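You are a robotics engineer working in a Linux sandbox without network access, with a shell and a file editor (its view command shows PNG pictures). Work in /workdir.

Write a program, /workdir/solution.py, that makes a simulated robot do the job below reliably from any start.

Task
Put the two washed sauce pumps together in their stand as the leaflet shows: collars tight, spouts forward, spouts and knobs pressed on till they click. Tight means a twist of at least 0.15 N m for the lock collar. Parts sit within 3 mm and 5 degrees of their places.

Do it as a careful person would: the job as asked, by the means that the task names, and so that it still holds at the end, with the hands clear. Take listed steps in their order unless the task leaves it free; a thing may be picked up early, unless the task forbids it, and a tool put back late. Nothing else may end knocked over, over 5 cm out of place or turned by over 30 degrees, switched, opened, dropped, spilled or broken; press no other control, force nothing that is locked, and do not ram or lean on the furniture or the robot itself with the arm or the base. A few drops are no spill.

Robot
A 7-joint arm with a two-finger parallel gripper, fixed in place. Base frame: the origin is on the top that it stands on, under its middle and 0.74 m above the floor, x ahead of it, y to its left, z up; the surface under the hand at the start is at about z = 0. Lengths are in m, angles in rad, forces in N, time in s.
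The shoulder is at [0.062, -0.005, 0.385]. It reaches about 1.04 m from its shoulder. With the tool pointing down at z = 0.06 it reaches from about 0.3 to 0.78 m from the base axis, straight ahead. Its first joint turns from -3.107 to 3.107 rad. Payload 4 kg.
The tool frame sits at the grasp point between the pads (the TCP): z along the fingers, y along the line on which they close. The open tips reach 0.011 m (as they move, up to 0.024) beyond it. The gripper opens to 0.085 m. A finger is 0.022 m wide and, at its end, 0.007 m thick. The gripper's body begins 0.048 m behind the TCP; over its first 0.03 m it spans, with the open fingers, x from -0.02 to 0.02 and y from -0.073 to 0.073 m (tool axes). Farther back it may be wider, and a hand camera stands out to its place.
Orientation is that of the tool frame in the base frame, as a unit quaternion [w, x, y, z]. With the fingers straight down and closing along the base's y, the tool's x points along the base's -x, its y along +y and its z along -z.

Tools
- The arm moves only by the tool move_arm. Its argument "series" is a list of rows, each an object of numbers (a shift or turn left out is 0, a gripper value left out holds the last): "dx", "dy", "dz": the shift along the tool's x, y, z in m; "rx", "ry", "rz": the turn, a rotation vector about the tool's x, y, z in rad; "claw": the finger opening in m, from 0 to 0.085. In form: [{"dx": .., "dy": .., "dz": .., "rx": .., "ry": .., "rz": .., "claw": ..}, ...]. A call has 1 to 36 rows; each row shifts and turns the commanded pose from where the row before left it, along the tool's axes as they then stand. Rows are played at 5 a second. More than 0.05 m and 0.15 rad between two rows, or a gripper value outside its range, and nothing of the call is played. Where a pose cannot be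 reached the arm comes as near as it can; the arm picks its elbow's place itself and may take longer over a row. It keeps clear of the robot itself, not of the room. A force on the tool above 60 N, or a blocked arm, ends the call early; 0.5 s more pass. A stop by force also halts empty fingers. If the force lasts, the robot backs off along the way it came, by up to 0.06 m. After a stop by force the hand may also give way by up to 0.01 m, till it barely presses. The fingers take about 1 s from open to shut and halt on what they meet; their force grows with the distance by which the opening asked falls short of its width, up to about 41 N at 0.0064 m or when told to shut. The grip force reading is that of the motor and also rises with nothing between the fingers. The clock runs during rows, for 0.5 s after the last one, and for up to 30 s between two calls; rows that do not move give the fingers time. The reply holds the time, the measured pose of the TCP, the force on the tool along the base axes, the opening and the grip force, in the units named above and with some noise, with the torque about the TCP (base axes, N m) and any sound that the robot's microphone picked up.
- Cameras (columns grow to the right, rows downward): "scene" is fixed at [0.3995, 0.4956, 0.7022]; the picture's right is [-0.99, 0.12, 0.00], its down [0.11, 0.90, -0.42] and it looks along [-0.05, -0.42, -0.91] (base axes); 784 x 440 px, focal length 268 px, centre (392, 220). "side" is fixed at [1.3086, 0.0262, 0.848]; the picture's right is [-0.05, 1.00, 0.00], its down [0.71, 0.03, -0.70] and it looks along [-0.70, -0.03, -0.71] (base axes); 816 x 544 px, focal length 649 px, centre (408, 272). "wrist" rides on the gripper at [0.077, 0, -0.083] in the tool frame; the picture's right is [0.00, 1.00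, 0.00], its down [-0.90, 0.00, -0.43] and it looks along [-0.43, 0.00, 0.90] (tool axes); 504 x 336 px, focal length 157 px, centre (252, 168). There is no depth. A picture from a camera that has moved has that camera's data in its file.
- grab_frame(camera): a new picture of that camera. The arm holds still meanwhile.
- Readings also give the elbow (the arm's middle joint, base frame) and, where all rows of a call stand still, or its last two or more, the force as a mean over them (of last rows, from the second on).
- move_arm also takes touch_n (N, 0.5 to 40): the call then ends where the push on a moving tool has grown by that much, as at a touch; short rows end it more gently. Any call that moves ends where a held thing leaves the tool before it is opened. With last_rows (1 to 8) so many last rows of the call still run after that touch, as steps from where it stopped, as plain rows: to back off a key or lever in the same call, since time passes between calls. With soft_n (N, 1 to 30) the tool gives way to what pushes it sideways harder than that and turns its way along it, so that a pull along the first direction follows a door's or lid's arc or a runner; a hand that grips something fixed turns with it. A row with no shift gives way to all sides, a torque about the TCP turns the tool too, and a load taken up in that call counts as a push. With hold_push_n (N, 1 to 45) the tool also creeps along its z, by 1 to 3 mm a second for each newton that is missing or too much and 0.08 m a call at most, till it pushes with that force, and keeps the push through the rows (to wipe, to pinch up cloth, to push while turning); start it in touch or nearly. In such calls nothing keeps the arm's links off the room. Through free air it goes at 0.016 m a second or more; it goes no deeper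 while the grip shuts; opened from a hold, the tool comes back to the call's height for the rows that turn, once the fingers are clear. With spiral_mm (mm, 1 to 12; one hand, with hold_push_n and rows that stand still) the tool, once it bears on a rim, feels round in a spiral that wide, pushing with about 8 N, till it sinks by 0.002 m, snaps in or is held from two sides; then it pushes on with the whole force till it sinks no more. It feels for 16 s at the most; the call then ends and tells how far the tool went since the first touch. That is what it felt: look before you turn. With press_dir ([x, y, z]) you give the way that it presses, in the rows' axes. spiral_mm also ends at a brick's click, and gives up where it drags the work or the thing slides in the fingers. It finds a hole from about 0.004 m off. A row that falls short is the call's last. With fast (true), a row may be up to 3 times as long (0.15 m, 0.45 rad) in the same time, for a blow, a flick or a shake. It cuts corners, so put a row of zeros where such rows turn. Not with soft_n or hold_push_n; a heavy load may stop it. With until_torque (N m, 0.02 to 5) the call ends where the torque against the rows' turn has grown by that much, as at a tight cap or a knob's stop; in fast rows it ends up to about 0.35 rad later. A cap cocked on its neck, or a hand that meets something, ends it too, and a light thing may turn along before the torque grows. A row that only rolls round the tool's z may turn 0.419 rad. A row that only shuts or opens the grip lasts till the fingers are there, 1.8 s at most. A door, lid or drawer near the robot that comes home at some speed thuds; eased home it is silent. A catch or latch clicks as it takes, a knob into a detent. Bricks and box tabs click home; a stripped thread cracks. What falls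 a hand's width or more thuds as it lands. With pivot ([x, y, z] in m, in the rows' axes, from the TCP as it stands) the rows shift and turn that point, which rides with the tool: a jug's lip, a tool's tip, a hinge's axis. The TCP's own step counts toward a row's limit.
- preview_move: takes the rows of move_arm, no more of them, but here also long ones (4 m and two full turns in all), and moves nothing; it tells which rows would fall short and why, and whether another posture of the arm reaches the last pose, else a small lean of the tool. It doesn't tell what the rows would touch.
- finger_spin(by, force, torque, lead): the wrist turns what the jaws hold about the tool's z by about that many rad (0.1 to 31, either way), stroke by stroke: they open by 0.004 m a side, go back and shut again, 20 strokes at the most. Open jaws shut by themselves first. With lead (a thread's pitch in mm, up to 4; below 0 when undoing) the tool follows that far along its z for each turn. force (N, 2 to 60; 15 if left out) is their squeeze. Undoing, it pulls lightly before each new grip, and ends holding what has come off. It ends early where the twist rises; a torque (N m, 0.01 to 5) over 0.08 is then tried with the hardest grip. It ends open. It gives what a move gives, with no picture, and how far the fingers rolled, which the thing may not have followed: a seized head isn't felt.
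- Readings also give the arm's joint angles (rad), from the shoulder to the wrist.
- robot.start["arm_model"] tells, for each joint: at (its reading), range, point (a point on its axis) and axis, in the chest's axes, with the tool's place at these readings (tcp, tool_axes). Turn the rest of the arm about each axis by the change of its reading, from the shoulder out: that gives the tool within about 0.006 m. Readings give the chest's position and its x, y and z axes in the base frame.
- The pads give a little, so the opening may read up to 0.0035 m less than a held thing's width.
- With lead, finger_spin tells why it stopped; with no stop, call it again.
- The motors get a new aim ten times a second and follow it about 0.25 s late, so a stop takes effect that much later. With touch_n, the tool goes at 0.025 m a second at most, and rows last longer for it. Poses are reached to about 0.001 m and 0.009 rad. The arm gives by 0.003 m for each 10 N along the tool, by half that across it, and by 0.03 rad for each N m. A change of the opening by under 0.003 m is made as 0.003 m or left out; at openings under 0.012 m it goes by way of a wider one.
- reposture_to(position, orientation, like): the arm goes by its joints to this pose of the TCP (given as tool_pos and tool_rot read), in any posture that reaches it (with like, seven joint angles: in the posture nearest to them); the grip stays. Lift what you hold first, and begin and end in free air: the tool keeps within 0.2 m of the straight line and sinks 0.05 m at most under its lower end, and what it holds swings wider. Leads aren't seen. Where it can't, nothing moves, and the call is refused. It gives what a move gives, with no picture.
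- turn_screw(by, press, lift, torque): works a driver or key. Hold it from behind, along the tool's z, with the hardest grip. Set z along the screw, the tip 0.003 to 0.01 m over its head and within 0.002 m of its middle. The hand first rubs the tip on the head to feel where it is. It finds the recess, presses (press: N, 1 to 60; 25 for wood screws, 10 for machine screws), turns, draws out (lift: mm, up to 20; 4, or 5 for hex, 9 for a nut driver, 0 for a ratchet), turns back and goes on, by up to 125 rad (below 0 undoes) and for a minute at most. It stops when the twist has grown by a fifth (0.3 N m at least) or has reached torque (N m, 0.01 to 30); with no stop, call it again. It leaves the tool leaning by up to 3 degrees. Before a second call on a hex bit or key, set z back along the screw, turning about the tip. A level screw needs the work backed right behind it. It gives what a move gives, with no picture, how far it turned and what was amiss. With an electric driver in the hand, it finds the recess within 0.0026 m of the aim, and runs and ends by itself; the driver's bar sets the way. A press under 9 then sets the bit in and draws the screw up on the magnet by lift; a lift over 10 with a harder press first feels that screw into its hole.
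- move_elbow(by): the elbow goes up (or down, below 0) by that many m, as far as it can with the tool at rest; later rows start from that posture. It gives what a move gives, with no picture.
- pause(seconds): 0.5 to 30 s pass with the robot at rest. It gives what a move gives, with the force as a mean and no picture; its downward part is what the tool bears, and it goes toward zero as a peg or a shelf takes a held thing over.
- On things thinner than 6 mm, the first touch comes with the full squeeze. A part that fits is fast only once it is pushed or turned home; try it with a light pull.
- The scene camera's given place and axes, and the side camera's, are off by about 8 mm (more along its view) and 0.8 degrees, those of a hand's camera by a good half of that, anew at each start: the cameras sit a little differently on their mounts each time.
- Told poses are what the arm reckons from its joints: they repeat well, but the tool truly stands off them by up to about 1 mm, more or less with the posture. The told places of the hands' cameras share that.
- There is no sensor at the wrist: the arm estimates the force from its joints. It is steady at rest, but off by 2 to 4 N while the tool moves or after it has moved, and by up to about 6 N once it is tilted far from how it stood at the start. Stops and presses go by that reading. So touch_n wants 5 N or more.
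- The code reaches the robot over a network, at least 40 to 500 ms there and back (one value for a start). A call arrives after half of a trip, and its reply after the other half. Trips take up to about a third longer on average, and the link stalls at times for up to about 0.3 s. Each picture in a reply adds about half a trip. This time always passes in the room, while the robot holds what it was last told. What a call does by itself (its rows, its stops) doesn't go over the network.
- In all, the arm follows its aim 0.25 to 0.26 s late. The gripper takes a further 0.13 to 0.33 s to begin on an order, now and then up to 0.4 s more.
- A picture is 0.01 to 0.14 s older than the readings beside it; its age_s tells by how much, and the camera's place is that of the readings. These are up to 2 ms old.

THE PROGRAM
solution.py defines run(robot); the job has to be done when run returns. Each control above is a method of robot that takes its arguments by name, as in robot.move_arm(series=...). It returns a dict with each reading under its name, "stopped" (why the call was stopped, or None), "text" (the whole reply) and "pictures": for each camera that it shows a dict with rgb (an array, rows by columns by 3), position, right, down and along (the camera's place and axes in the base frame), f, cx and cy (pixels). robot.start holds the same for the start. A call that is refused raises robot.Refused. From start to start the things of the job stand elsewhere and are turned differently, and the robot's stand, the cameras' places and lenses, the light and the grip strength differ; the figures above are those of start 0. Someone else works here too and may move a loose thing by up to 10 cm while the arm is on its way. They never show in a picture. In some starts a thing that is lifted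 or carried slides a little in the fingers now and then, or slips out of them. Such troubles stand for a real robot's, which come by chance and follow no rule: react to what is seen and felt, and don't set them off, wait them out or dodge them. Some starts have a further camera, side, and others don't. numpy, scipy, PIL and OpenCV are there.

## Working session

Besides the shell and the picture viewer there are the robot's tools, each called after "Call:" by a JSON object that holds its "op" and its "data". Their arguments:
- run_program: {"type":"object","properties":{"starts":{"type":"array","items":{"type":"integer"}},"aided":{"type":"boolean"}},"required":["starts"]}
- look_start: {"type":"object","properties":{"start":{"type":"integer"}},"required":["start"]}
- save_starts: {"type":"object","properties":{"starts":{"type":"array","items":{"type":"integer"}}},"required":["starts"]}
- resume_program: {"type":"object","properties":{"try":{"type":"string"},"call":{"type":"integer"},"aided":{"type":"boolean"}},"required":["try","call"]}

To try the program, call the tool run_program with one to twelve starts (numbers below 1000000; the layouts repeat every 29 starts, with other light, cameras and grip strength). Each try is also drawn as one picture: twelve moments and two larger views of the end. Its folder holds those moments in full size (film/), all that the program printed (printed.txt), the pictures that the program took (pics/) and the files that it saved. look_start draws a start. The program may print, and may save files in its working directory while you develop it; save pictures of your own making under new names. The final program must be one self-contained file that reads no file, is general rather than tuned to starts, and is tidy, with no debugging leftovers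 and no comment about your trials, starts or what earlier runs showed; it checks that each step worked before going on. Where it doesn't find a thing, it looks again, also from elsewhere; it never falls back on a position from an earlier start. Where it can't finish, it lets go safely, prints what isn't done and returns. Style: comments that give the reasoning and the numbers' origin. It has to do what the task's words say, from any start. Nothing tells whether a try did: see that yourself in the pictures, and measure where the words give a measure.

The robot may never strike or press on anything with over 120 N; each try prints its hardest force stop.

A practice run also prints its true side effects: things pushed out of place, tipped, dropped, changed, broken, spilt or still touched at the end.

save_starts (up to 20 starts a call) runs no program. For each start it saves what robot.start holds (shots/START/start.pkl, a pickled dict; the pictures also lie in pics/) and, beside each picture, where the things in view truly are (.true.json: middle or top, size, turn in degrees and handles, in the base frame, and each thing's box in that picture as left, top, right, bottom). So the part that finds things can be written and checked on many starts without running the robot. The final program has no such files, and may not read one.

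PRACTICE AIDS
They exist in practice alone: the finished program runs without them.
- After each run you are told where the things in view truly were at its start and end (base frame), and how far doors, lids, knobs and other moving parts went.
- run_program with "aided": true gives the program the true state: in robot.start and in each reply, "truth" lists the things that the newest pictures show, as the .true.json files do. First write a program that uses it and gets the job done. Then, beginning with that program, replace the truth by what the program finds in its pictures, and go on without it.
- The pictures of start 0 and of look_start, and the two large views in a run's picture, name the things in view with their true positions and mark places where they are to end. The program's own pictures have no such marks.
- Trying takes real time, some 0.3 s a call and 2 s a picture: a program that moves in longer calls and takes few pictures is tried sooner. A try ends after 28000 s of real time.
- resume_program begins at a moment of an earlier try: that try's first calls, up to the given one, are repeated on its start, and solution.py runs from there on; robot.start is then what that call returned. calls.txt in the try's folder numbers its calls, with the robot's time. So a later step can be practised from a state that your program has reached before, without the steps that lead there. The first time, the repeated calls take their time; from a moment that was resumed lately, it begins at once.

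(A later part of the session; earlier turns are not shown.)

```bash
cd /workdir && cat src/a_base.py src/e_arm.py src/f_room.py
```

```text
import contextlib
import copy
import dataclasses
import functools
import heapq
import itertools

import numpy as np
import cv2
from scipy.spatial import cKDTree
from scipy.spatial.transform import Rotation

MM = 0.001
DEG = np.pi / 180
EX, EY, EZ = np.eye(3)


# ---------------------------------------------------------------------------
# Rigid motions. A pose is a 4 x 4 matrix, in metres.
# ---------------------------------------------------------------------------

def norm(v):
    return np.linalg.norm(v, axis=-1)


def unit(v):
    v = np.asarray(v, float)
    return v / np.maximum(norm(v), 1e-12)[..., None]


def rot(v):
    return cv2.Rodrigues(np.asarray(v, float))[0]


def rotvec(R):
    return Rotation.from_matrix(R).as_rotvec()


def pose(p=(0, 0, 0), R=None):
    T = np.eye(4)
    T[:3, 3] = p
    if R is not None:
        T[:3, :3] = R
    return T


def turn(axis, angle):
    return pose(R=rot(np.asarray(axis) * angle))


def flat(x, y, z=0.0, yaw=0.0):
    """An upright pose."""
    return pose((x, y, z), rot(EZ * yaw))


def up(h):
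    return pose((0, 0, h))


def inv(T):
    return pose(-T[:3, :3].T @ T[:3, 3], T[:3, :3].T)


def apply(T, P):
    return np.asarray(P) @ T[:3, :3].T + T[:3, 3]


def yaw_of(T):
    return np.arctan2(T[1, 0] - T[0, 1], T[0, 0] + T[1, 1])


def tilt_of(T):
    return np.arccos(np.clip(T[2, 2], -1, 1))


def wrap(a):
    return (a + np.pi) % (2 * np.pi) - np.pi


def between(a, b):
    """The shortest rotation that takes the direction a to b."""
    axis = np.cross(a, b)
    return rot(unit(axis) * np.arctan2(norm(axis), np.dot(a, b)))


def gap(A, B):
    """Distance and angle between two poses."""
    return norm(A[:3, 3] - B[:3, 3]), norm(rotvec(A[:3, :3].T @ B[:3, :3]))


def blend(A, B, s):
    step = rotvec(A[:3, :3].T @ B[:3, :3]) * s
    return pose(A[:3, 3] + s * (B[:3, 3] - A[:3, 3]), A[:3, :3] @ rot(step))


def across(axis):
    """Two unit vectors square to an axis and to each other."""
    u = unit(np.cross(axis, EX if abs(axis[0]) < 0.9 else EY))
    return u, np.cross(axis, u)


# ---------------------------------------------------------------------------
# The arm: what it reaches, and its moves.
# ---------------------------------------------------------------------------

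class Trouble(Exception):
    """A step went wrong; looking again and starting the step anew may mend it."""


class Slipped(Trouble):
    """The part has left the hand."""


# From the arm's model: the shoulder, and the lengths to elbow, wrist and TCP.
SHOULDER = np.array([0.06, 0, 0.385])
UPPER_ARM, FOREARM, HAND_LENGTH = 0.4208, 0.3143, 0.3095
# The elbow's range puts the wrist 0.244 to 0.735 m from the shoulder; some is kept to spare.
NEAREST, FARTHEST = 0.252, 0.725
DOWN = np.diag([-1.0, 1, -1])


def to_chart(T):
    """A tool pose as the arm feels it: the wrist's radius and bearing, the TCP's height, and
    the tool's roll and lean against that bearing. The last joint's stop lies at roll 0, so a
    straight line between two such points never runs into it."""
    wrist = T[:3, 3] - HAND_LENGTH * T[:3, 2] - SHOULDER
    bearing = np.arctan2(wrist[1], wrist[0])
    R = rot(-bearing * EZ) @ T[:3, :3]
    lean = between(-EZ, R[:, 2])
    roll = yaw_of(lean.T @ R @ DOWN) % (2 * np.pi)
    return np.array([norm(wrist[:2]), bearing, T[2, 3], roll, *cv2.Rodrigues(lean)[0][:2, 0]])


def from_chart(point):
    """The inverse; a wrist out of reach is drawn in to the nearest radius that it has."""
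    radius, bearing, height, roll = point[:4]
    R = rot(bearing * EZ) @ rot([*point[4:], 0]) @ rot(roll * EZ) @ DOWN
    rise = height - HAND_LENGTH * R[2, 2] - SHOULDER[2]
    limits = np.array([NEAREST - 4 * MM, FARTHEST + 4 * MM])
    radius = np.clip(radius, *np.sqrt(np.maximum(limits ** 2 - rise ** 2, 0)))
    p = SHOULDER + radius * np.array([np.cos(bearing), np.sin(bearing), 0]) + HAND_LENGTH * R[:, 2]
    return pose((p[0], p[1], height), R)


def strain(T):
    """How awkward tool poses are with the elbow up: 0 for easy, infinite if out of reach."""
    axis = T[..., :3, 2]
    wrist = T[..., :3, 3] - HAND_LENGTH * axis - SHOULDER
    far, out = norm(wrist), unit(wrist * (1, 1, 0))
    cosine = (UPPER_ARM ** 2 + far ** 2 - FOREARM ** 2) / (2 * UPPER_ARM * far)
    lift = (np.arcsin(wrist[..., 2] / far) + np.arccos(np.clip(cosine, -1, 1)))[..., None]
    forearm = unit(wrist - UPPER_ARM * (np.cos(lift) * out + np.sin(lift) * EZ))
    side = np.cross(EZ, out)
    Q = np.stack([np.cross(side, forearm), side, forearm], -2) @ T[..., :3, :3]
    bend = np.arccos(np.clip(Q[..., 2, 2], -1, 1))
    # Joints 5 and 7 share the twist. With the wrist nearly straight, joint 5 need not turn.
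    twist = -np.arctan2(Q[..., 1, 0] - Q[..., 0, 1], Q[..., 0, 0] + Q[..., 1, 1])
    fifth = np.arctan2(-Q[..., 1, 2], np.abs(Q[..., 0, 2]) + 0.1) * np.sign(Q[..., 0, 2])
    seventh = np.maximum(np.abs(wrap(twist - np.pi) - fifth), np.abs(wrap(twist - np.pi)))

    def ramp(value, easy, limit):
        share = np.maximum((value - easy) / (limit - easy), 0)
        return np.where(share > 1, np.inf, 2 * share ** 2)

    # Joint 6 ends at 2.04 rad and joint 7 at 3.05 rad.
    return (ramp(far, 0.67, FARTHEST) + ramp(far, 0.30, NEAREST) + ramp(bend, 1.6, 1.95)
            + ramp(seventh, 2.1, 2.8) + ramp(np.abs(fifth), 0.7, 2.2))


def shifted(T, by):
    return pose(by) @ T


def row_count(A, B, stride=0.046):
    """Rows needed between two poses: one may hold 0.05 m and 0.15 rad."""
    distance, angle = gap(A, B)
    return max(distance / stride, angle / 0.135)


def as_rows(T, poses):
    rows = []
    for goal in poses:
        step = inv(T) @ goal
        values = map(float, (*step[:3, 3], *rotvec(step[:3, :3])))
        rows.append(dict(zip(('dx', 'dy', 'dz', 'rx', 'ry', 'rz'), values)))
        T = goal
    return rows


class Arm:
    def __init__(self, robot):
        self.robot = robot
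        self.mount = np.zeros(6)
        self.clicked = self.shut = False
        self.read(robot.start)
        # The places told with the pictures are some mm off those that the tool's readings give.
        # The readings are what the arm moves by, so the camera's place is worked out from them.
        self.lens = inv(self.T) @ told_pose(robot.start['pictures']['wrist'])

    def call(self, control, **arguments):
        try:
            return getattr(self.robot, control)(**arguments)
        except self.robot.Refused as refusal:
            raise Trouble(f'{control} was refused ({refusal})') from refusal

    def move(self, rows, **options):
        self.read(self.call('move_arm', series=rows, **options))

    def read(self, reply):
        turned = Rotation.from_quat(np.roll(reply['tool_rot'], -1)).as_matrix()
        self.T = pose(reply['tool_pos'], turned)
        self.width = min(max(reply['gripper_width'], 0), 0.085)
        self.reply, self.stop = reply, reply['stopped'] or ''
        self.clicked |= any(sound in str(reply.get('heard')) for sound in ('snap', 'click'))
        if 'left the tool' in self.stop:
            raise Slipped('the part slipped out of the fingers')

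    def chart(self):
        """The present chart point; the last joint tells on which side of its stop it is."""
        point = to_chart(self.T)
        roll = self.reply['joint angles'][6] + np.pi
        point[3] += 2 * np.pi * round((roll - point[3]) / (2 * np.pi))
        return point

    def play(self, poses, claw=None, **options):
        """Go through poses that lie a row apart. A touch that was asked for ends it quietly."""
        for first in range(0, len(poses), 36):
            rows = as_rows(self.T, poses[first:first + 36])
            if claw is not None:
                rows[0]['claw'] = float(claw)
            self.move(rows, **options)
            if self.stop and 'as was asked' in self.stop:
                return
            if self.stop:
                raise Trouble(f'the arm was stopped ({self.stop})')
            if any('out of reach' in key for key in self.reply):
                raise Trouble('a pose was out of reach')

    def follow(self, path, claw=None, stride=0.046, **options):
        """Go along a path from the present pose, easing in and out."""
        path = [self.T] + list(path)
        marks = np.cumsum([0] + [row_count(a, b, stride) + 1e-6 for a, b in zip(path, path[1:])])
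        speeds = np.r_[0.5, np.ones(int(np.ceil(max(marks[-1] - 1.2, 0)))), 0.5, 0.2]
        places = np.interp(np.cumsum(speeds) / speeds.sum() * marks[-1], marks, range(len(path)))
        places = [(min(int(p), len(path) - 2), p) for p in places]
        self.play([blend(path[k], path[k + 1], p - k) for k, p in places], claw, **options)

    def settle(self, T):
        """A move ends about 1 mm off; small moves that follow take most of that out."""
        for _ in range(3):
            distance, angle = gap(self.T, T)
            if distance < 0.35 * MM and angle < 0.3 * DEG:
                return
            self.follow([T]) if row_count(self.T, T) > 0.2 else self.play([T])

    def feel(self, T, force=8):
        """Creep towards a pose; whether something stopped the tool on the way."""
        count = int(np.ceil(row_count(self.T, T, 4 * MM)))
        self.play([blend(self.T, T, (k + 1) / count) for k in range(count)], touch_n=force)
        return bool(self.stop)

    def jaws(self, opening):
        self.shut = opening == 0
        self.move([{'claw': float(opening)}])

    def press(self, forces):
        """Push straight down, harder each time, until something clicks; then ease off."""
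        idle = self.reply['force'][2]
        down = [float(v) for v in self.T[:3, :3].T @ -EZ]
        for force in forces:
            if self.clicked:
                break
            if force <= 45:
                self.move([{'dz': 0.0}] * 9, hold_push_n=force, press_dir=down)
            else:
                # Beyond what the robot holds by itself: the arm gives by 0.3 mm or more a newton.
                lacking = force - (self.reply['force'][2] - idle)
                self.play([shifted(self.T, -EZ * np.clip(lacking, 0, 12) * 0.3 * MM)] * 4)
        for _ in range(4):
            load = self.reply['force'][2] - idle
            if load > 7:
                self.play([shifted(self.T, EZ * load * 0.25 * MM)])

    def spin(self, **arguments):
        """Turn what is in the fingers, stroke by stroke; whether it came to the twist asked for."""
        self.read(self.call('finger_spin', **arguments))
        return 'rose to the torque' in self.stop

    def can_follow(self, path):
        """Ask the robot whether it would keep to a path; it knows its own elbow best."""
        pick = np.unique(np.linspace(0, len(path) - 1, 30).round().astype(int))
        with contextlib.suppress(Trouble):
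            rows = as_rows(self.T, [path[k] for k in pick])
            return 'would fall short' not in self.call('preview_move', series=rows)
        return False

    def snap(self):
        """A picture from the hand, once that has come to rest."""
        self.read(self.call('pause', seconds=0.5))
        picture = self.call('grab_frame', camera='wrist')['pictures']['wrist']
        return View(picture, self.T @ self.lens, self.mount, self.T, self.width)


# ---------------------------------------------------------------------------
# The room: what stands where, free ways through it, and places to look from.
# ---------------------------------------------------------------------------

# Room to spare on the way: the arm cuts corners by about a centimetre at full speed.
TRAVEL_ROOM = 18 * MM


class Obstacles:
    """Points on everything that the hand has to keep clear of, over a level floor."""

    def __init__(self, things, floor=0.0):
        self.points = np.vstack([apply(t.T, t.kind.points) for t in things])
        self.things, self.floor = things, floor

    def tree(self):
        return cKDTree(self.points)

    def around(self, point, radius):
        """The same, but quicker to ask, for a hand that stays near a point."""
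        near = copy.copy(self)
        near.points = self.points[norm(self.points - point) < radius]
        return near

    def room(self, shape, corners, T, enough):
        """How far a shape at a pose is from them; more than enough is not worked out."""
        world = apply(T, corners)
        low, high = world.min(0) - enough, world.max(0) + enough
        P = self.points
        for k in (2, 0, 1):
            P = P[(P[:, k] > low[k]) & (P[:, k] < high[k])]
        least = min(world[:, 2].min() - self.floor, enough)
        if low[2] < MAT_TOP:
            least = min(least, (world[:, 2] - ground_under(world, self.things)).min())
        return min(least, shape.distance(apply(inv(T), P)).min()) if len(P) else least

    def hand_room(self, T, width, load=None, enough=TRAVEL_ROOM):
        """The same for the hand, and for a load in it: a kind and its pose in the tool frame."""
        shape = hand(round(width / MM))
        least = self.room(shape, shape.corners, T, enough)
        if load:
            least = min(least, self.room(load[0], load[0].points, T @ load[1], enough))
        return least


def chart_line(a, b):
    """Poses from one chart point to another, the first left out, about half a row apart."""
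    change = np.abs(b - a)
    length = norm(change[:3] * (1, max(a[0], b[0]) + 0.2, 1)) + HAND_LENGTH * norm(change[4:])
    count = int(max(length / 0.025, (change[1] + change[3]) / 0.12)) + 1
    return [from_chart(a + (b - a) * (k + 1) / count) for k in range(count)]


def route(start, goal, obstacles, width, load=None):
    """The lowest free way from a chart point to a pose, or None. Low is best for a part that
    might slip."""
    end = to_chart(goal)
    # Next to its two ends the way can't have more room than they have.
    ends = [obstacles.hand_room(T, width, load) - 2 * MM for T in (from_chart(start), goal)]

    def free(poses, needed):
        return all(obstacles.hand_room(T, width, load) >= needed for T in poses)

    direct = chart_line(start, end)
    if free(direct, TRAVEL_ROOM - 2 * MM):
        return direct[:-1] + [goal]
    for height in np.arange(max(start[2], end[2]) + 1e-3, 0.56, 0.025):
        first, last = (np.r_[p[:2], height, p[3:]] for p in (start, end))
        over = chart_line(first, last)
        if free(over[len(over) // 2:] + over[:len(over) // 2], TRAVEL_ROOM - 2 * MM):
            rise, sink = chart_line(start, first), chart_line(last, end)
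            if free(rise, min(ends[0], 4 * MM)) and free(sink, min(ends[1], 4 * MM)):
                return rise + over + sink[:-1] + [goal]
            return None
    return None


def travel_cost(start, T):
    """Roughly the seconds that it takes from a chart point to a pose."""
    change = np.abs(to_chart(T) - start)
    return max(norm(change[:3] * (1, 0.5, 1)) / 0.23, (change[3] + norm(change[4:])) / 0.67)


def tool_turns():
    """Tool orientations to choose from: upright, or leaning by 20 or 40 degrees."""
    leans = [np.eye(3)] + [rot(lean * DEG * np.array([np.cos(a), np.sin(a), 0]))
                           for lean in (20, 40) for a in np.arange(8) * np.pi / 4]
    return np.array([lean @ rot(a * EZ) @ DOWN for lean in leans for a in np.arange(12) * np.pi / 6])


TOOL_TURNS = tool_turns()
# The camera's place in the tool frame, and a line of sight from it that the fingers leave
# free: 17 degrees off the tool's axis, a little above the middle of the picture.
LENS, SIGHT = np.array([0.077, 0, -0.083]), np.array([-0.29, 0, 0.957])


class Room:
    """What the robot knows of the things round it, and its moves among them."""

    def __init__(self, robot):
        self.arm = Arm(robot)
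        self.things = [Thing(PEDESTAL, np.eye(4))]
        # The part in the hand, its pose there, the hold on it, and the tool's pose when it was taken.
        self.held = self.in_hand = self.hold = self.origin = None
        self.lost = {}
        # Until the things are known, the hand keeps above the tallest, the leaflet (0.27 m).
        self.floor = 0.285

    def of(self, kind):
        return [t for t in self.things if t.kind is kind]

    def loose(self, kind):
        return [t for t in self.of(kind) if not t.mounted]

    def lose(self, thing):
        self.things.remove(thing)
        self.lost[thing.kind] = thing.middle

    def others(self, *left_out):
        return [t for t in self.things if t is not self.held and t not in left_out]

    def obstacles(self, *left_out):
        return Obstacles(self.others(*left_out), self.floor)

    def load(self):
        return self.held and (self.held.kind, self.in_hand)

    def snap(self):
        view = self.arm.snap()
        if self.held:
            self.held.T = view.tool @ self.in_hand
            view.held = Thing(self.held.kind, self.held.T)
        return view

    def way_to(self, T, opening=None):
        width = max(self.arm.width, opening or 0)
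        return route(self.arm.chart(), T, self.obstacles(), width, self.load())

    def travel(self, T, opening=None):
        way = self.way_to(T, opening)
        if way is None:
            raise Trouble('no free way was found')
        self.arm.follow(way, opening)

    def look_at(self, point, distance=0.2, wish=EZ, unlike=(), target=None, side=np.zeros(3)):
        """Take a picture of a point from about that far and from about the wished direction,
        from another one than these earlier pictures, with the camera on that side of the hand."""
        toward = np.tile(-TOOL_TURNS @ SIGHT, (3, 1))
        extra = np.repeat([0, 0.06, 0.13], len(TOOL_TURNS))
        eyes = point + toward * (distance + extra)[:, None]
        poses = np.tile(np.eye(4), (len(eyes), 1, 1))
        poses[:, :3, :3] = np.tile(TOOL_TURNS, (3, 1, 1))
        poses[:, :3, 3] = eyes - poses[:, :3, :3] @ LENS
        cost = strain(poses) + 25 * extra + 12 * (1 - toward @ unit(wish)) + 3 * (1 + poses[:, 2, 2])
        cost -= 6 * poses[:, :3, 0] @ side
        for view in unlike:
            apart = np.arccos(np.clip(toward @ unit(view.T[:3, 3] - point), -1, 1))
            cost += 4 * np.maximum(1 - apart / (30 * DEG), 0)
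        start, obstacles = self.arm.chart(), self.obstacles()
        order = [k for k in np.argsort(cost) if np.isfinite(cost[k])]
        order.sort(key=lambda k: cost[k] + 0.35 * travel_cost(start, poses[k]))
        blocks = [(t.kind, inv(t.T)) for t in self.others(target)]
        tries = 0
        for k in order:
            ahead = point + 0.02 * toward[k]
            if (obstacles.hand_room(poses[k], self.arm.width, self.load()) < TRAVEL_ROOM
                    or any(kind.hides(apply(back, [ahead]), apply(back, eyes[k]))[0]
                           for kind, back in blocks)):
                continue
            way = self.way_to(poses[k])
            if way and self.arm.can_follow(way):
                self.arm.follow(way)
                return self.snap()
            tries += 1
            if tries > 10:
                break
        raise Trouble('no place to look from was found')
```

```bash
cd /workdir && cat src/j_handle.py
```

```text
# ---------------------------------------------------------------------------
# Finding a part again, taking it and setting it down.
# ---------------------------------------------------------------------------

def look_twice(room, point, distance, target=None):
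    """Two near pictures from different directions, which tell heights too."""
    views = [room.look_at(point, distance, target=target)]
    with contextlib.suppress(Trouble):
        views.append(room.look_at(point, distance, unlike=views, target=target))
    return views


def find_near(room, kind, point, views, reach, left_out=None, hints=()):
    """A thing of that kind within reach of a point, on the table or on a pump's plate, or None."""
    frame = room.of(STAND)[0].T
    centre = apply(inv(frame), point)[:2]
    sweep = Sweep(views, frame, centre - reach, centre + reach, 2 * MM)
    hints = [left_out.T] if left_out else hints
    grounds = [MAT_TOP / 2]
    if kind.radius < 60 * MM and any(t.mounted and norm(t.middle - point) < 0.2 for t in room.of(COVER)):
        grounds.insert(0 if point[2] > 0.1 and left_out else 1, PLATE_TOP)
    # Unless one may have fallen, the usual ways to rest are tried first.
    for fallen, ground in itertools.product((False, True)[kind in room.lost:], grounds):
        for thing in find_parts(sweep, room.others(left_out), {kind: 1}, fallen, ground, hints):
            return thing
    return None


def inspect(room, thing):
    """Measure a loose thing from near by. Someone may have moved it, or one of its neighbours,
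    by up to 0.1 m; it is then found again or given up as lost."""
    for _ in range(3):
        point = thing.middle
        views = look_twice(room, point, 0.15 + 0.9 * thing.kind.radius, thing)
        seen = find_near(room, thing.kind, point, views, 0.025, thing)
        seen = seen or find_near(room, thing.kind, point, views, 0.14, thing)
        if seen is None:
            room.lose(thing)
            raise Trouble(f'the {thing.kind.name} is no longer where it was')
        thing.T, thing.level, thing.views = seen.T, seen.level, views
        for other in room.others(thing):
            if other.kind in KIT and not other.mounted and norm(other.middle - point) < 0.22:
                edges, share = support(other, views, room.others())
                if share > 0.7 and edges < 0.15:
                    other.T = (find_near(room, other.kind, other.middle, views, 0.14, other) or other).T
        if norm(thing.middle - point) < 0.04:
            return


def hunt(room, kind, hints):
    """Look for a missing part: round the place where one was lost, then over the whole bench.
    hints are poses that it may have dropped into."""
    count = len(room.of(kind))
    if kind in room.lost:
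        point = room.lost[kind] * (1, 1, 0)
        views = []
        for wish in (EZ, EZ + 0.7 * EY, EZ - 0.7 * EY, EZ + 0.7 * EX):
            with contextlib.suppress(Trouble):
                views.append(room.look_at(point, 0.3, room.of(STAND)[0].T[:3, :3] @ wish, views))
        thing = views and find_near(room, kind, point, views, 0.22, hints=hints)
        if thing:
            room.things.append(thing)
            return
    for distance in (0.3, 0.39):
        frame = room.of(STAND)[0].T
        search_bench(room, frame, look_over(room, frame, distance), True)
        if len(room.of(kind)) > count:
            return
    raise Trouble(f'no {kind.name} was found')


def reach_for(room, choices):
    """Go to just before the first of these plans' grips that the arm can get to."""
    for plan in itertools.islice(choices, 12):
        way = room.way_to(backed(plan.tool, BACK_OFF), plan.opening)
        if way and room.arm.can_follow(way + [plan.tool, shifted(plan.tool, EZ * LIFT)]):
            room.arm.follow(way, plan.opening)
            return plan
    return None


def close_on(room, tool, width):
    """Go the last stretch to a grip, wary of a touch, and shut the fingers on that width."""
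    arm = room.arm
    # The force reading wanders by 4 N in motion, so 11 N is a sure touch.
    touched = arm.feel(tool, 11)
    if not touched:
        arm.settle(tool)
        opening = arm.width
        arm.jaws(0)
        if abs(arm.width - width) < 3.5 * MM and arm.width > MM:
            return
        arm.jaws(opening)
    arm.follow([backed(tool, BACK_OFF)], stride=0.02)
    raise Trouble('the hand met something on its way in' if touched else 'the fingers missed the part')


def take(room, thing, plan):
    """From just before the grip: check the part once more, grip it and lift it."""
    arm, others = room.arm, room.others(thing)
    view = room.snap()
    thing.T = plan.part
    fit(thing, thing.views + [view] * 2, others, spread(2, 0.1, 0.1, 3) if thing.level else spread(2, 1, 2, 3))
    edges, share = support(thing, [view], others)
    if (share > 0.4 and edges < 0.18) or gap(thing.T, plan.part)[0] > 6 * MM:
        raise Trouble(f'the {thing.kind.name} was moved')
    close_on(room, thing.T @ inv(plan.part) @ plan.tool, plan.hold[2])
    room.held, room.hold, room.origin = thing, plan.hold, arm.T
    room.in_hand = between_pads(inv(arm.T) @ thing.T, plan.hold)
    arm.follow([shifted(arm.T, EZ * LIFT)], stride=0.02)


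def between_pads(T, hold):
    """A part's pose in the tool frame, once the pads have drawn its hold into their middle plane."""
    a, b = apply(T, hold[:2])
    middle, way = (a + b) / 2, unit(b - a)
    return pose(middle * (1, 0, 1), between(way, unit(way * (1, 0, 1)))) @ pose(-middle) @ T


def measure_in_hand(room, view):
    """The part can only have slid along the pads and turned between them."""
    kind, others, axes = room.held.kind, room.others(), view.tool[:3, :3]
    # A small part hardly shows its lean, and has no weight to speak of that would swing it.
    swing = (3 if kind.radius > 35 * MM else 0.5) * DEG
    doubt = np.array([1.2 * MM, 0.3 * MM, 0.5 * MM, 0.5 * DEG, swing, 0.5 * DEG])
    if room.hold[3] is None and kind.turns:
        # Held by a round section, it may also have turned about that.
        doubt[3:] = np.maximum(doubt[3:], 5 * DEG * np.abs(room.in_hand[:3, 2]))
    start, grip = view.held.T, view.tool @ up(tip_reach(room.hold[2]) - 8 * MM)
    fits = []
    for slide, angle in itertools.product((0, 4 * MM, 9 * MM), (0, 9 * DEG, -9 * DEG)):
        view.held.T = shifted(grip @ turn(EY, angle) @ inv(grip) @ start, -EZ * slide)
        loose = (2.5 if slide else 1, 1, 4 if slide else 1, 1, 4 * DEG / swing if angle else 1, 1)
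        fit(view.held, [view], others, doubt * loose, COARSE, axes)
        # A looser fit always looks a little better; a slide, and more so a swing, has to be plain.
        fits.append((support(view.held, [view], others)[0] - 0.05 * bool(slide) - 0.1 * bool(angle), view.held.T))
    room.in_hand = between_pads(inv(view.tool) @ max(fits, key=lambda fit: fit[0])[1], room.hold)
    view.held.T = room.held.T = view.tool @ room.in_hand


def aiming_pose(room, place):
    """The tool's pose over a place; a little aside, if the camera then sees the mouth past the part."""
    over = shifted(place.T, EZ * (place.entry + HOVER)) @ inv(room.in_hand)
    mouth = apply(place.T, [(x * MM, y * MM, place.entry) for x in (-9, 9) for y in (-9, 9)])
    obstacles, away = room.obstacles(), unit(over[:3, 0] * (-1, -1, 0))
    for aside in (0, 10, 20, 30) if place.play else ():
        T = shifted(over, away * aside * MM)
        back = inv(T @ room.in_hand)
        if (not room.held.kind.hides(apply(back, mouth), apply(back @ T, LENS)).any()
                and np.isfinite(strain(T)) and obstacles.hand_room(T, room.arm.width, room.load()) > 8 * MM):
            return T
    return over


def take_aim(room, place):
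    """From above a place, measure the part and its host in one picture, so that the errors of
    camera and arm cancel. Gives the tool's poses where the two first meet and at the end."""
    view = room.snap()
    measure_in_hand(room, view)
    goal = place.T
    if place.play:
        host = Thing(place.host.kind, place.host.T)
        fit(host, [view], room.others(place.host), spread(1.2, 0.4, 0.1, 0.7))
        goal = host.T @ place.offset
    mouth = shifted(goal, EZ * place.entry)
    if place.guide:
        rod = Thing(place.guide.kind, goal @ inv(place.T) @ place.guide.T)
        fit(rod, [view], room.others(place.guide), spread(0.5, 0.1, 0.4, 1))
        mouth[:2, 3] = apply(rod.T, EZ * rod.kind.points[:, 2].max())[:2]
    return mouth @ inv(room.in_hand), goal @ inv(room.in_hand)


# After a touch the hand gives way by up to 2 mm; the lowest rim stands 8 mm above its seat.
SEATED = 4.2 * MM


def work_in(room, place, mouth, seat):
    """Lower the part to its seat. Where it stands on a rim, feel round for the way in: first
    along the camera's line of sight, where the aim is least sure. Gives how far it is still up."""
    arm = room.arm

    def on_line(height, aside):
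        T = blend(seat, mouth, np.clip((height - seat[2, 3]) / max(place.entry, MM), 0, 1))
        T[2, 3] = height
        return shifted(T, aside)

    def sink(height, aside):
        arm.settle(on_line(height, aside))
        arm.feel(on_line(seat[2, 3] - place.beyond, aside), 7)
        return arm.T[2, 3]

    if place.shallow:
        # Touch the rim on purpose first. No error in height can then pass for being in.
        aside = unit(mouth[:3, 1] * (1, 1, 0)) * 3.5 * MM
        arm.follow([on_line(mouth[2, 3] + 7 * MM, aside)], stride=0.02)
        error = sink(mouth[2, 3] + 7 * MM, aside) - mouth[2, 3]
        if error > -4.5 * MM:
            mouth, seat = shifted(mouth, EZ * error), shifted(seat, EZ * error)
        arm.follow([on_line(mouth[2, 3] + 3 * MM, aside)])
    else:
        arm.follow([shifted(mouth, EZ * 3 * MM)], stride=0.02)
    sight = unit((arm.T[:3, :3] @ -LENS) * (1, 1, 0))
    pattern = [rot(angle * DEG * EZ) @ sight * ring * 1.2 * place.play for ring, angle in (
        (1, 0), (1, 180), (1, 90), (1, 270), (1.5, 45), (1.5, 225), (1.5, 135), (1.5, 315), (2, 0), (2, 180))]
    centre, steps = np.zeros(3), list(pattern)
    height = sink(mouth[2, 3] + 3 * MM, centre)
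    while place.play and height > seat[2, 3] + SEATED and steps:
        aside = centre + steps.pop(0)
        arm.play([shifted(arm.T, EZ * 2.5 * MM)])
        reached = sink(height + 2.5 * MM, aside)
        if reached < height - SEATED:
            centre, height, steps = aside, reached, list(pattern)
    return arm.T[2, 3] - seat[2, 3]


def let_go(room, opening):
    arm = room.arm
    thing, room.held = room.held, None
    thing.T = arm.T @ room.in_hand
    arm.jaws(opening)
    arm.follow([backed(arm.T, BACK_OFF)], stride=0.02)


def set_down(room, place, opening, forces=()):
    """Carry the held part to a place and set it down there; push it home with these forces."""
    arm, kind = room.arm, room.held.kind
    for _ in range(3):
        room.travel(aiming_pose(room, place))
        mouth, seat = take_aim(room, place)
        if gap(arm.T, mouth)[1] > 2 * DEG:
            # The part hangs askew. Set it straight, and measure again from there.
            arm.follow([aiming_pose(room, place)])
            mouth, seat = take_aim(room, place)
        if abs(arm.width - room.hold[2]) > 4 * MM:
            raise Slipped('the fingers no longer hold the part')
        arm.clicked = False
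        if norm((arm.T - mouth)[:2, 3]) > 6 * MM:
            arm.follow([shifted(mouth, EZ * (HOVER - 10 * MM))], stride=0.02)
        short = work_in(room, place, mouth, seat)
        # A part that is well on its rod can't fall off, and finds the rest of the way when let go.
        if short < SEATED or not place.play or (place.guide and short < place.entry - 35 * MM):
            if forces:
                arm.press(forces)
            let_go(room, opening)
            return
        arm.follow([shifted(arm.T, EZ * (place.entry + HOVER - short))], stride=0.02)
    raise Trouble(f'the {kind.name} would not go in')


def put_aside(room):
    """Free the hand safely: set the part back where it was taken."""
    arm = room.arm
    room.travel(shifted(room.origin, EZ * LIFT))
    arm.feel(shifted(room.origin, -EZ * 2 * MM), 7)
    let_go(room, min(room.hold[2] + 12 * MM, 0.085))


def move_aside(room, thing, rests):
    """Lay a loose thing on one of these rests; whether there was a grip for that."""
    inspect(room, thing)
    plan = reach_for(room, sure_plans(room, thing, rests))
    if plan:
        take(room, thing, plan)
        set_down(room, plan.place, plan.release)
    return bool(plan)


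def make_room(room, thing):
    """Move away the loose neighbour that is most in the way of the hand: near, and tall."""
    near = [t for t in room.others(thing) if t.kind in KIT and not t.mounted and distance_between(t, thing) < 0.12]
    for other in sorted(near, key=lambda t: distance_between(t, thing) - t.middle[2] / 2):
        rests = []
        for rest in all_rests(room, other):
            apart = distance_between(Thing(other.kind, rest.T), thing)
            if apart > distance_between(other, thing) + 0.02:
                rests.append(dataclasses.replace(rest, onward=60 * max(0.12 - apart, 0)))
        if move_aside(room, other, rests):
            return
    raise Trouble(f'no grip on the {thing.kind.name} was found')
```

```bash
cd /workdir && cat src/k_job.py; cat dev/trace.py
```

```text
# ---------------------------------------------------------------------------
# The job, in the leaflet's order.
# ---------------------------------------------------------------------------

NECK, NIPPLE = -17, 32
# How each part sits, in mm in the frame of the cover: x, the height of its foot, from how far
# above that it can touch what is there already, its play to each side, and from how far up it
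# finds its seat by itself.
FITTINGS = {
    JAR: (0, -18, 39, 2.5, 0),
    COVER: (0, 0, 90, 1.5, 0),
    # No finger fits into the bore: the ball is let go in its mouth, and runs down to its seat.
    BALL: (NECK, 108, 2, 3.0, 0),
    PLUNGER: (NECK, 28, 82, 0.8, 0),
    COLLAR: (NECK, 101, 64, 1.2, 0),
    RING: (NECK, 115, 50, 0.8, 2.5),
    RED_KNOB: (NECK, 157, 8, 0.8, 0),
    YELLOW_KNOB: (NECK, 157, 8, 0.8, 0),
    VALVE: (NIPPLE, 94, 8.7, 1.0, 0),
    SPOUT: (NIPPLE, 95, 21, 0.8, 0),
}
ON_THE_ROD = (COLLAR, RING, RED_KNOB, YELLOW_KNOB)
# The collar goes down by this much on its thread, whose pitch is 2.5 mm.
THREAD = 4 * MM
# Push fits take up to 45 N. The robot stops by itself at 60 N.
PUSHES = (32, 45, 52)
# What is pushed home while it is still held. A valve is only snug, and doesn't click.
PUSHED_HOME = {SPOUT: PUSHES, VALVE: (18,)}


class Pump:
    """One bay of the stand, and the parts that are mounted in it."""

    def __init__(self, room, stand, y, knob):
        self.room, self.stand, self.knob = room, stand, knob
        self.bay = flat(0, y, 8 * MM)
        self.parts, self.offsets, self.done = {}, {}, set()

    def place(self, kind):
        x, z, entry, play, slack = np.array(FITTINGS[kind]) * MM
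        if kind is JAR:
            return Place(self.stand, self.bay, entry, play)
        if kind is COVER:
            jar = self.parts[JAR]
            forward = np.pi * (jar.T[:3, 0] @ self.stand.T[:3, 0] < 0)
            return Place(jar, flat(0, 0, -FITTINGS[JAR][1] * MM, forward), entry, play)
        return Place(self.parts[COVER], flat(x, 0, z), entry, play, slack, 4 * MM * (kind is not BALL),
                     self.parts[PLUNGER] if kind in ON_THE_ROD else None, kind is SPOUT)

    def measure(self):
        """Look at the pump after it was touched, which may have shifted it in its bay."""
        room = self.room
        views = [room.snap()]
        point = apply(self.stand.T @ self.bay, EZ * 0.12)
        with contextlib.suppress(Trouble):
            views.append(room.look_at(point, 0.19, self.stand.T[:3, :3] @ (EZ + 0.5 * EX), views,
                                      self.parts.get(COVER)))
        base = self.parts.get(COVER) or self.parts.get(JAR)
        if base:
            fit(base, views, room.others(), spread(3, 0.5, 0.2, 3), COARSE)
        for kind, offset in self.offsets.items():
            self.parts[kind].T = base.T @ offset
        if PLUNGER in self.parts:
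            fit(self.parts[PLUNGER], views, room.others(), spread(0.4, 0.3, 0.7, 1))
        return views

    def accept(self, thing, offset):
        thing.mounted, self.parts[thing.kind] = True, thing
        if thing.kind is COVER:
            self.offsets[JAR] = inv(thing.T) @ self.parts[JAR].T
        elif thing.kind is not JAR:
            self.offsets[thing.kind] = offset
            thing.T = self.parts[COVER].T @ offset

    def sits(self, thing):
        """Whether a thing's pose is that of its place. Small parts show their lean poorly, but
        can't lean much without standing high."""
        kind, T = thing.kind, self.place(thing.kind).T
        askew = min(gap(T @ like, thing.T)[1] for like in likenesses(kind)) if kind.turns else tilt_of(thing.T)
        return norm(thing.middle - apply(T, kind.middle)) < 5 * MM and askew < max(4 * DEG, 4 * MM / kind.radius)

    def choose(self, kind):
        """The loose part to take next. One that went missing is looked for first, lest it be in the way."""
        room, place = self.room, self.place(kind)
        if kind in missing_parts(room):
            try:
                hunt(room, kind, [place.T @ turn(EZ, spin) for spin in SPINS[:24 if kind is SPOUT else 1]])
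            except Trouble:
                if not room.loose(kind):
                    raise
        return min(room.loose(kind), key=lambda t: t.failures + norm(t.middle - place.T[:3, 3])
                   - 9 * (distance_between(t, place.host) < 5 * MM))

    def bring(self, kind):
        """Take a loose part of that kind to its place; by way of a rest if no one grip does it."""
        room, place, thing = self.room, self.place(kind), self.choose(kind)
        thing.failures += 1
        for _ in range(5):
            inspect(room, thing)
            if self.sits(thing):
                return thing
            plan = reach_for(room, self.ways(thing, place))
            if plan is None:
                make_room(room, thing)
                continue
            take(room, thing, plan)
            set_down(room, plan.place, plan.release, PUSHED_HOME.get(kind, ()) if plan.wish is place else ())
            if plan.wish is place:
                return thing
            thing.failures = 0
        raise Trouble(f'the {kind.name} could not be brought to its place')

    def ways(self, thing, place):
        """Plans that take a thing to its place, or to a rest on the way there; the easiest first."""
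        room, kind = self.room, thing.kind
        yield from itertools.islice(itertools.takewhile(lambda plan: plan.cost < REGRIP + 2,
                                                        plans(room, thing, [place])), 4)
        if kind is SPOUT:
            # It may also wait on its own nipple, turned aside; but there it might click on too soon.
            aside = [place.after(turn(EZ, spin), firm=False, beyond=0, onward=REGRIP) for spin in SPINS]
            ready = vacant(room, thing, peg_places(room) + aside)
        else:
            ready = open_places(room, thing, UPRIGHT)
        ready = list(leading_to(room, thing, ready, [place]))
        # Where the hand can't get at it the right way, it first has to be laid down another way.
        lying = [rest for rest in all_rests(room, thing) if tilt_of(rest.T) > DEG]
        yield from sure_plans(room, thing, [place, *ready, *leading_to(room, thing, lying, ready)])

    def mount(self, kind):
        """Put a part in its place, and see that it is there."""
        room, place = self.room, self.place(kind)
        room.arm.clicked = False
        if kind is BALL:
            # One that slipped right over the bore has most likely fallen in.
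            over = BALL in missing_parts(room) and norm((room.lost.get(BALL, 9) - place.T[:3, 3])[:2]) < 10 * MM
            return self.check_ball(None if over else self.bring(BALL))
        thing = self.bring(kind)
        clicked = room.arm.clicked
        views = self.measure()
        others = room.others(thing)
        fit(thing, views, others, spread(2, 3, 2, 3), COARSE)
        thing.views = views
        if not clicked and belief(thing, views, others) < 0.25:
            room.lose(thing)
            raise Trouble(f'the {kind.name} is not seen in its place')
        if not clicked and not self.sits(thing):
            raise Trouble(f'the {kind.name} does not sit right')
        self.accept(thing, place.offset)
        if kind is SPOUT and clicked:
            self.done.add('spout pressed on')
        if kind is self.knob and clicked:
            self.done.add('knob pressed on')

    def check_ball(self, ball):
        """The bore is too dark to see into. The ball is in if it isn't seen anywhere round the pump."""
        room, point = self.room, self.place(BALL).T[:3, 3]
        room.things = room.others(ball)
        room.lost.pop(BALL, None)
        views = self.measure()
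        stray = find_near(room, BALL, point, views, 0.16)
        room.things.append(stray or Thing(BALL, np.eye(4)))
        if stray:
            raise Trouble('the ball missed the bore')
        self.accept(room.things[-1], flat(NECK * MM, 0, 6 * MM))

    def come_over(self, height, opening):
        """Go to just above an upright pose on the pump's axis, with the fingers' tips at that
        height in the cover's frame; gives the pose."""
        room = self.room
        point = apply(self.parts[COVER].T, (NECK * MM, 0, height))
        tools = [pose(point, rot(spin * EZ) @ DOWN) for spin in SPINS]
        start = room.arm.chart()
        for tool in sorted(tools, key=lambda T: strain(T) + 0.3 * travel_cost(start, T))[:8]:
            way = room.way_to(backed(tool, BACK_OFF), opening)
            if way and room.arm.can_follow(way + [tool]):
                room.arm.follow(way, opening)
                return tool
        raise Trouble('the hand could not get over the pump')

    def collar_height(self, views):
        """How far the collar stands above where it is tight."""
        collar, cover = self.parts[COLLAR], self.parts[COVER]
        fit(collar, views, self.room.others(), spread(0.5, 3, 0.5, 1), COARSE)
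        return (inv(cover.T) @ collar.T)[2, 3] - FITTINGS[COLLAR][1] * MM + THREAD

    def tighten(self):
        """Screw the collar down with twice the twist that counts as tight."""
        room, arm, width = self.room, self.room.arm, COLLAR.holds[0][2]
        # The tips stay 5 mm above the collar's foot, and so clear of the nipple as they go round.
        tool = self.come_over(self.offsets[COLLAR][2, 3] + 5 * MM + tip_reach(width), width + 16 * MM)
        close_on(room, tool, width)
        for _ in range(2):
            tight = arm.spin(by=15, force=20, torque=0.35, lead=2.5)
            if arm.stop:
                break
        arm.jaws(width + 20 * MM)
        left_at = arm.T
        arm.follow([backed(arm.T, BACK_OFF + 0.01)], stride=0.02)
        high = self.collar_height(self.measure())
        self.offsets[COLLAR] = flat(NECK * MM, 0, FITTINGS[COLLAR][1] * MM - THREAD + max(high, 0) * (high > 2 * MM))
        if tight and high > 2 * MM:
            # It has jammed before its seat: back it off by a turn, to start the thread anew.
            close_on(room, self.come_over((inv(self.parts[COVER].T) @ left_at)[2, 3], width + 16 * MM), width)
            arm.spin(by=-6, force=30, lead=-2.5)
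            arm.jaws(width + 16 * MM)
            arm.follow([backed(arm.T, BACK_OFF + 0.01)], stride=0.02)
        if not tight or high > 2 * MM:
            raise Trouble('the collar is not tight on its seat')

    def centre(self):
        """Screwing and pressing drag the pump about in its bay. Slide it back to the middle."""
        room, arm, cover = self.room, self.room.arm, self.parts[COVER]
        home = Place(self.stand, self.bay @ up(-FITTINGS[JAR][1] * MM))
        for _ in range(2):
            goal = shifted(home.T, EZ * (cover.T[2, 3] - home.T[2, 3]))
            if norm((goal - cover.T)[:2, 3]) < 1.5 * MM and abs(wrap(yaw_of(goal) - yaw_of(cover.T))) < 2 * DEG:
                return
            stay = [Place(cover, np.eye(4), -HOVER, firm=True)]
            plan = reach_for(room, plans(room, cover, stay, 0, along=self.parts[JAR]))
            if plan is None:
                return
            close_on(room, plan.tool, plan.hold[2])
            motion = flat(*goal[:3, 3], yaw_of(goal)) @ inv(flat(*cover.T[:3, 3], yaw_of(cover.T)))
            target = motion @ plan.tool
            # The jar lags by its play under the cover: go a little beyond, and come back.
            beyond = shifted(target, unit((goal - cover.T)[:3, 3]) * 0.7 * MM)
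            arm.play([blend(arm.T, beyond, 0.5), beyond, beyond, target])
            arm.settle(target)
            arm.jaws(plan.opening)
            arm.follow([backed(arm.T, BACK_OFF)], stride=0.02)
            cover.T = goal
            self.measure()

    def press_knob(self):
        """The knob takes more force than the pads hold by friction, so the shut tips push it."""
        arm = self.room.arm
        top = self.offsets[self.knob][2, 3] + self.knob.points[:, 2].max()
        tool = self.come_over(top + tip_reach(0), 0.0)
        arm.clicked = False
        arm.follow([backed(tool, 8 * MM)], stride=0.02)
        arm.settle(backed(tool, 5 * MM))
        if arm.feel(backed(tool, -6 * MM), 7):
            arm.press(PUSHES)
        arm.follow([backed(tool, BACK_OFF)], stride=0.02)
        if not arm.clicked:
            raise Trouble('the knob did not click')

    def press_spout(self):
        """For a spout that did not click when it was put on: grip it again, and push."""
        room, spout = self.room, self.parts[SPOUT]
        plan = reach_for(room, plans(room, spout, [Place(spout, np.eye(4), -HOVER, firm=True)], lift=0))
        if plan is None:
            raise Trouble('no grip on the spout was found')
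        close_on(room, plan.tool, plan.hold[2])
        room.arm.clicked = False
        room.arm.press(PUSHES)
        room.arm.jaws(plan.opening)
        room.arm.follow([backed(room.arm.T, BACK_OFF)], stride=0.02)
        if not room.arm.clicked:
            raise Trouble('the spout did not click')

    def steps(self):
        """The leaflet's pictures 2 to 10, each as named steps."""
        def mounting(kind):
            return f'{kind.name} in place', functools.partial(self.mount, kind)

        return [[mounting(JAR)], [mounting(COVER)], [mounting(BALL)], [mounting(PLUNGER)],
                [mounting(COLLAR), ('collar tight', self.tighten), ('centred', self.centre)],
                [mounting(RING)], [mounting(self.knob), ('knob pressed on', self.press_knob)],
                [mounting(VALVE)], [mounting(SPOUT), ('spout pressed on', self.press_spout)],
                [('centred at the end', self.centre)]]


def clear_round_stand(room, pumps):
    """Once the pumps stand, the hand may not get at a small part right beside them. Such a part
    is laid on a mat while the stand is still empty."""
    stand = pumps[0].stand
    for thing in room.others():
        if thing.kind in KIT and thing.kind not in (JAR, COVER) and distance_between(thing, stand) < 0.05:
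            ghosts = [Thing(kind, stand.T @ pump.bay @ flat(x * MM, 0, (z - FITTINGS[JAR][1]) * MM))
                      for pump in pumps for kind, (x, z, *_) in FITTINGS.items() if kind is not SPOUT]
            room.things += ghosts
            later = next(plans(room, thing, all_rests(room, thing)), None)
            del room.things[-len(ghosts):]
            if later is None or later.cost > 3:
                move_aside(room, thing, all_rests(room, thing))


def recover(room, trouble):
    """Leave the hand empty, and out from between things."""
    arm = room.arm
    if room.held and not isinstance(trouble, Slipped):
        try:
            put_aside(room)
        except Trouble as more:
            trouble = more
    if room.held and not isinstance(trouble, Slipped):
        # No way back: lower it to whatever is beneath.
        with contextlib.suppress(Trouble):
            arm.feel(shifted(arm.T, -EZ * arm.T[2, 3]), 7)
    if room.held:
        thing, room.held = room.held, None
        thing.T = arm.T @ room.in_hand
        room.lose(thing)
    if arm.shut:
        with contextlib.suppress(Trouble):
            arm.jaws(min(max(arm.width + 10 * MM, 0.02), 0.085))
    with contextlib.suppress(Trouble):
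        for _ in range(4):
            if room.obstacles().hand_room(arm.T, arm.width) < 10 * MM:
                arm.follow([backed(arm.T, 0.03)], stride=0.02)


def persevere(room, action, tries):
    """Carry out a step, and after trouble start it anew. Gives the last trouble if it never worked."""
    for _ in range(tries):
        try:
            action()
            return None
        except Trouble as trouble:
            print(f'trying again: {trouble}')
            recover(room, trouble)
            last = trouble
    return last


def assemble(room, pumps):
    """Do each picture of the leaflet for both pumps. Gives what is left undone."""
    persevere(room, functools.partial(clear_round_stand, room, pumps), 3)
    steps = [(pump, *step) for picture in zip(*(pump.steps() for pump in pumps))
             for pump, some in zip(pumps, picture) for step in some]
    for number, (pump, name, action) in enumerate(steps):
        trouble = None if name in pump.done else persevere(room, action, 7)
        if trouble:
            return [f'{name} ({pump.knob.name} pump)' for pump, name, _ in steps[number:]], trouble
        pump.done.add(name)
    return [], None


def run(robot):
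    room = Room(robot)
    try:
        stand, ketchup = survey(room)
        undone, trouble = assemble(room, [Pump(room, stand, ketchup, RED_KNOB),
                                          Pump(room, stand, -ketchup, YELLOW_KNOB)])
    except Trouble as stopped_by:
        undone, trouble = ['all steps'], stopped_by
    with contextlib.suppress(Trouble):
        room.arm.follow(chart_line(room.arm.chart(), np.r_[room.arm.chart()[:2], 0.36, room.arm.chart()[3:]]), 0.085)
    if undone:
        print(f'Stopped, as {trouble}. Not done: {", ".join(undone)}.')
    else:
        print('Both pumps are assembled.')

import pickle,time,os,traceback
NAMES={'sauce jar':JAR,'pump cover':COVER,'valve ball':BALL,'pump plunger':PLUNGER,'lock collar':COLLAR,'portion ring':RING,'outlet valve':VALVE,'sauce spout':SPOUT,'ketchup knob':RED_KNOB,'mustard knob':YELLOW_KNOB}
G=dict(t=0,n=0,pic=0,t0=time.time(),truth=None,room=None,meta=[],depth=0)
LOG=open('log.txt','w',buffering=1); CALLS=open('moves.txt','w',buffering=1)
def log(*a): print('%4d %4.0f p%d'%(G['n'],G['t'],G['pic']),*a,file=LOG)
def mm(v): return '['+' '.join('%.1f'%x for x in np.asarray(v)*1000)+']'
def lean_(T): return np.arccos(np.clip(-T[2,2],-1,1))/DEG
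def show(t):
    o='%s %s y%.0f t%.1f'%(t.kind.name,mm(t.middle),yaw_of(t.T)/DEG,tilt_of(t.T)/DEG)
    P=apply(t.T,t.kind.points); c=(P.min(0)+P.max(0))/2
    d=[c-np.array(x['centre']) for x in G['truth'] or [] if NAMES.get(x['name']) is t.kind]
    return o+(' err'+mm(min(d,key=norm)) if d and min(map(norm,d))<0.03 else '')
class Spy:
    def __init__(s,r): s.r=r; s.start=r.start; s.Refused=r.Refused
    def __getattr__(s,n):
        def f(**k):
            G['n']+=1
            out=getattr(s.r,n)(**k)
            if 't' in out: G['t']=out['t']
            if n=='grab_frame':
                G['pic']+=1; G['truth']=out.get('truth'); room=G['room']
                G['meta'].append(dict(n=G['n'],pic={a:b for a,b in out['pictures']['wrist'].items() if a!='rgb'},png=cv2.imencode('.png',out['pictures']['wrist']['rgb'])[1],tool=room.arm.T,lens=room.arm.lens,width=room.arm.width,mount=room.arm.mount.copy(),truth=G['truth'],
                    things=[(t.kind.name,t.T,t.mounted) for t in room.others()],held=room.held and (room.held.kind.name,room.in_hand)))
            elif n!='preview_move':
                print(G['n'],'%.1f'%G['t'],n,len(k.get('series',())),{a:b for a,b in k.items() if a not in('series','press_dir')} or '',mm(out['tool_pos']),'F',np.round(out['force'],1).tolist(),'w%.1f'%(out['gripper_width']*1000),'e%.2f'%out['elbow'][2],out.get('heard') or '',(out['stopped'] or '')[:70],out.get('fingers rolled',''),file=CALLS)
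                e=out['elbow']
                if e[2]<0.36 and e[2]<G.get('el',9)-0.03: log('ELBOW',mm(e),np.round(out['joint angles'],1))
                G['el']=min(e[2],G.get('el',9)) if e[2]<0.36 else 9
                if out.get('heard'): log('HEARD',out['heard'])
            elif 'would fall short' in out: print(G['n'],'preview',str(out['would fall short'])[:200],file=CALLS)
            return out
        return f
def wrap_(owner,name,after=None,before=None):
    f=owner[name] if isinstance(owner,dict) else getattr(owner,name)
    def g(*a,**k):
        if before: before(*a,**k)
        try: r=f(*a,**k)
        except Trouble as e:
            if not getattr(e,'told',0): log('!!',name,e); e.told=1
            raise
        if after: after(r,*a,**k)
        return r
    owner.__setitem__(name,g) if isinstance(owner,dict) else setattr(owner,name,g)
g_=globals()
def pdesc(p,*a):
    if p is None: return log(' no plan')
    log(' plan %.1f w%.0f lean %.0f/%.0f open %.0f/%.0f -> %s%s'%(p.cost,p.hold[2]*1000,lean_(p.tool),lean_(p.place.T@inv(p.part)@p.tool),p.opening*1000,p.release*1000,p.place.host.kind.name,' rest t%.0f'%(tilt_of(p.place.T)/DEG) if p.place.onward else ''))
wrap_(g_,'inspect',lambda r,room,t:log(' seen',show(t),'b%.2f'%belief(t,t.views,room.others())))
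wrap_(g_,'reach_for',pdesc)
wrap_(g_,'take',lambda r,room,t,p:log(' took',show(t),'moved',mm(t.middle-apply(p.part,t.kind.middle)),'w%.1f'%(room.arm.width*1000)))
def b_(room,view): G['ih']=room.in_hand
wrap_(g_,'measure_in_hand',lambda r,room,v:log(' inhand',show(room.held),'d',mm(apply(room.in_hand,room.held.kind.middle)-apply(G['ih'],room.held.kind.middle)),np.round(rotvec(room.in_hand[:3,:3]@G['ih'][:3,:3].T)/DEG,1),'s%.2f'%support(v.held,[v],room.others())[0]),b_)
wrap_(g_,'take_aim',lambda r,room,p:log(' aim mouth',mm((r[0]@room.in_hand-p.T)[:3,3]),'seat',mm((r[1]@room.in_hand-p.T)[:3,3])))
wrap_(g_,'work_in',lambda r,room,p,m,s:log(' short %.1f'%(r*1000),'off',mm((room.arm.T-s)[:2,3])))
wrap_(g_,'recover',None,lambda room,t:log('RECOVER',t))
wrap_(g_,'hunt',lambda r,room,k,h:log(' hunted',[show(t) for t in room.loose(k)]))
wrap_(g_,'make_room',None,lambda room,t:log('MAKE ROOM'))
wrap_(Pump,'measure',lambda r,p:log(' measured',*[show(p.parts[k])+' off'+mm(apply(inv(p.stand.T@p.bay),p.parts[k].T[:3,3])[:2]) for k in ((COVER,) if COVER in p.parts else (JAR,)) if k in p.parts]))
wrap_(Pump,'accept',None,lambda p,t,o:log(' accept',show(t),'rel',mm(apply(inv((p.parts.get(COVER) or p.parts.get(JAR) or p.stand).T@o),t.T[:3,3]))))
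wrap_(Pump,'collar_height',lambda r,*a:log(' collar high %.1f'%(r*1000)))
ALL={k.name:k for k in list(KIT)+[STAND,LEAFLET,PEDESTAL,JAR_MAT,PARTS_MAT,BLUE_MAT,SURROUNDINGS]}
class Pk(pickle.Pickler):
    def persistent_id(s,o): return ('k',o.name) if isinstance(o,Kind) else ('r',0) if isinstance(o,Spy) else ('v',0) if isinstance(o,View) else None
class Upk(pickle.Unpickler):
    def persistent_load(s,p): return ALL[p[1]] if p[0]=='k' else G['robot'] if p[0]=='r' else None
def dump(room,action,tries):
    if 'pumps' not in G: return
    name=getattr(action,'func',action).__name__+' '+' '.join(a.name for a in getattr(action,'args',()) if isinstance(a,Kind))
    log('==',name,'real %.0f'%(time.time()-G['t0']))
    os.makedirs('state',exist_ok=True)
    st=dict(things=[(id(t),t.kind,t.T,t.mounted,t.level) for t in room.things],mount=room.arm.mount,pumps=[(id(p.stand),p.bay,p.knob,{k:id(t) for k,t in p.parts.items()},p.offsets,p.done) for p in G['pumps']])
    Pk(open('state/%d.pkl'%G['n'],'wb')).dump(st)
wrap_(g_,'persevere',None,dump)
def before_asm(room,pumps): G['pumps']=pumps; log('survey',[k.name for k in missing_parts(room)],mm(room.arm.mount[:3]))
wrap_(g_,'assemble',None,before_asm)
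room_init=Room.__init__
def init(s,r): room_init(s,r); G['room']=s
Room.__init__=init
real_run=run
RESUME=None
def run(robot):
    robot=G['robot']=Spy(robot)
    try:
        if RESUME:
            st=Upk(open(RESUME,'rb')).load(); room=Room(robot); room.floor=0; room.arm.mount[:]=st['mount']; by={}
            for i,k,T,m,l in st['things']: by[i]=Thing(k,T); by[i].mounted,by[i].level=m,l
            room.things=list(by.values()); pumps=[]
            for s,bay,knob,parts,offs,done in st['pumps']:
                p=Pump(room,by[s],bay[1,3],knob); p.parts={k:by[i] for k,i in parts.items()}; p.offsets,p.done=offs,done; pumps.append(p)
            print(assemble(room,pumps))
        else: real_run(robot)
    except Exception: traceback.print_exc(file=LOG); raise
    finally: pickle.dump(G['meta'],open('meta.pkl','wb')); log('end real %.0f'%(time.time()-G['t0']))
```

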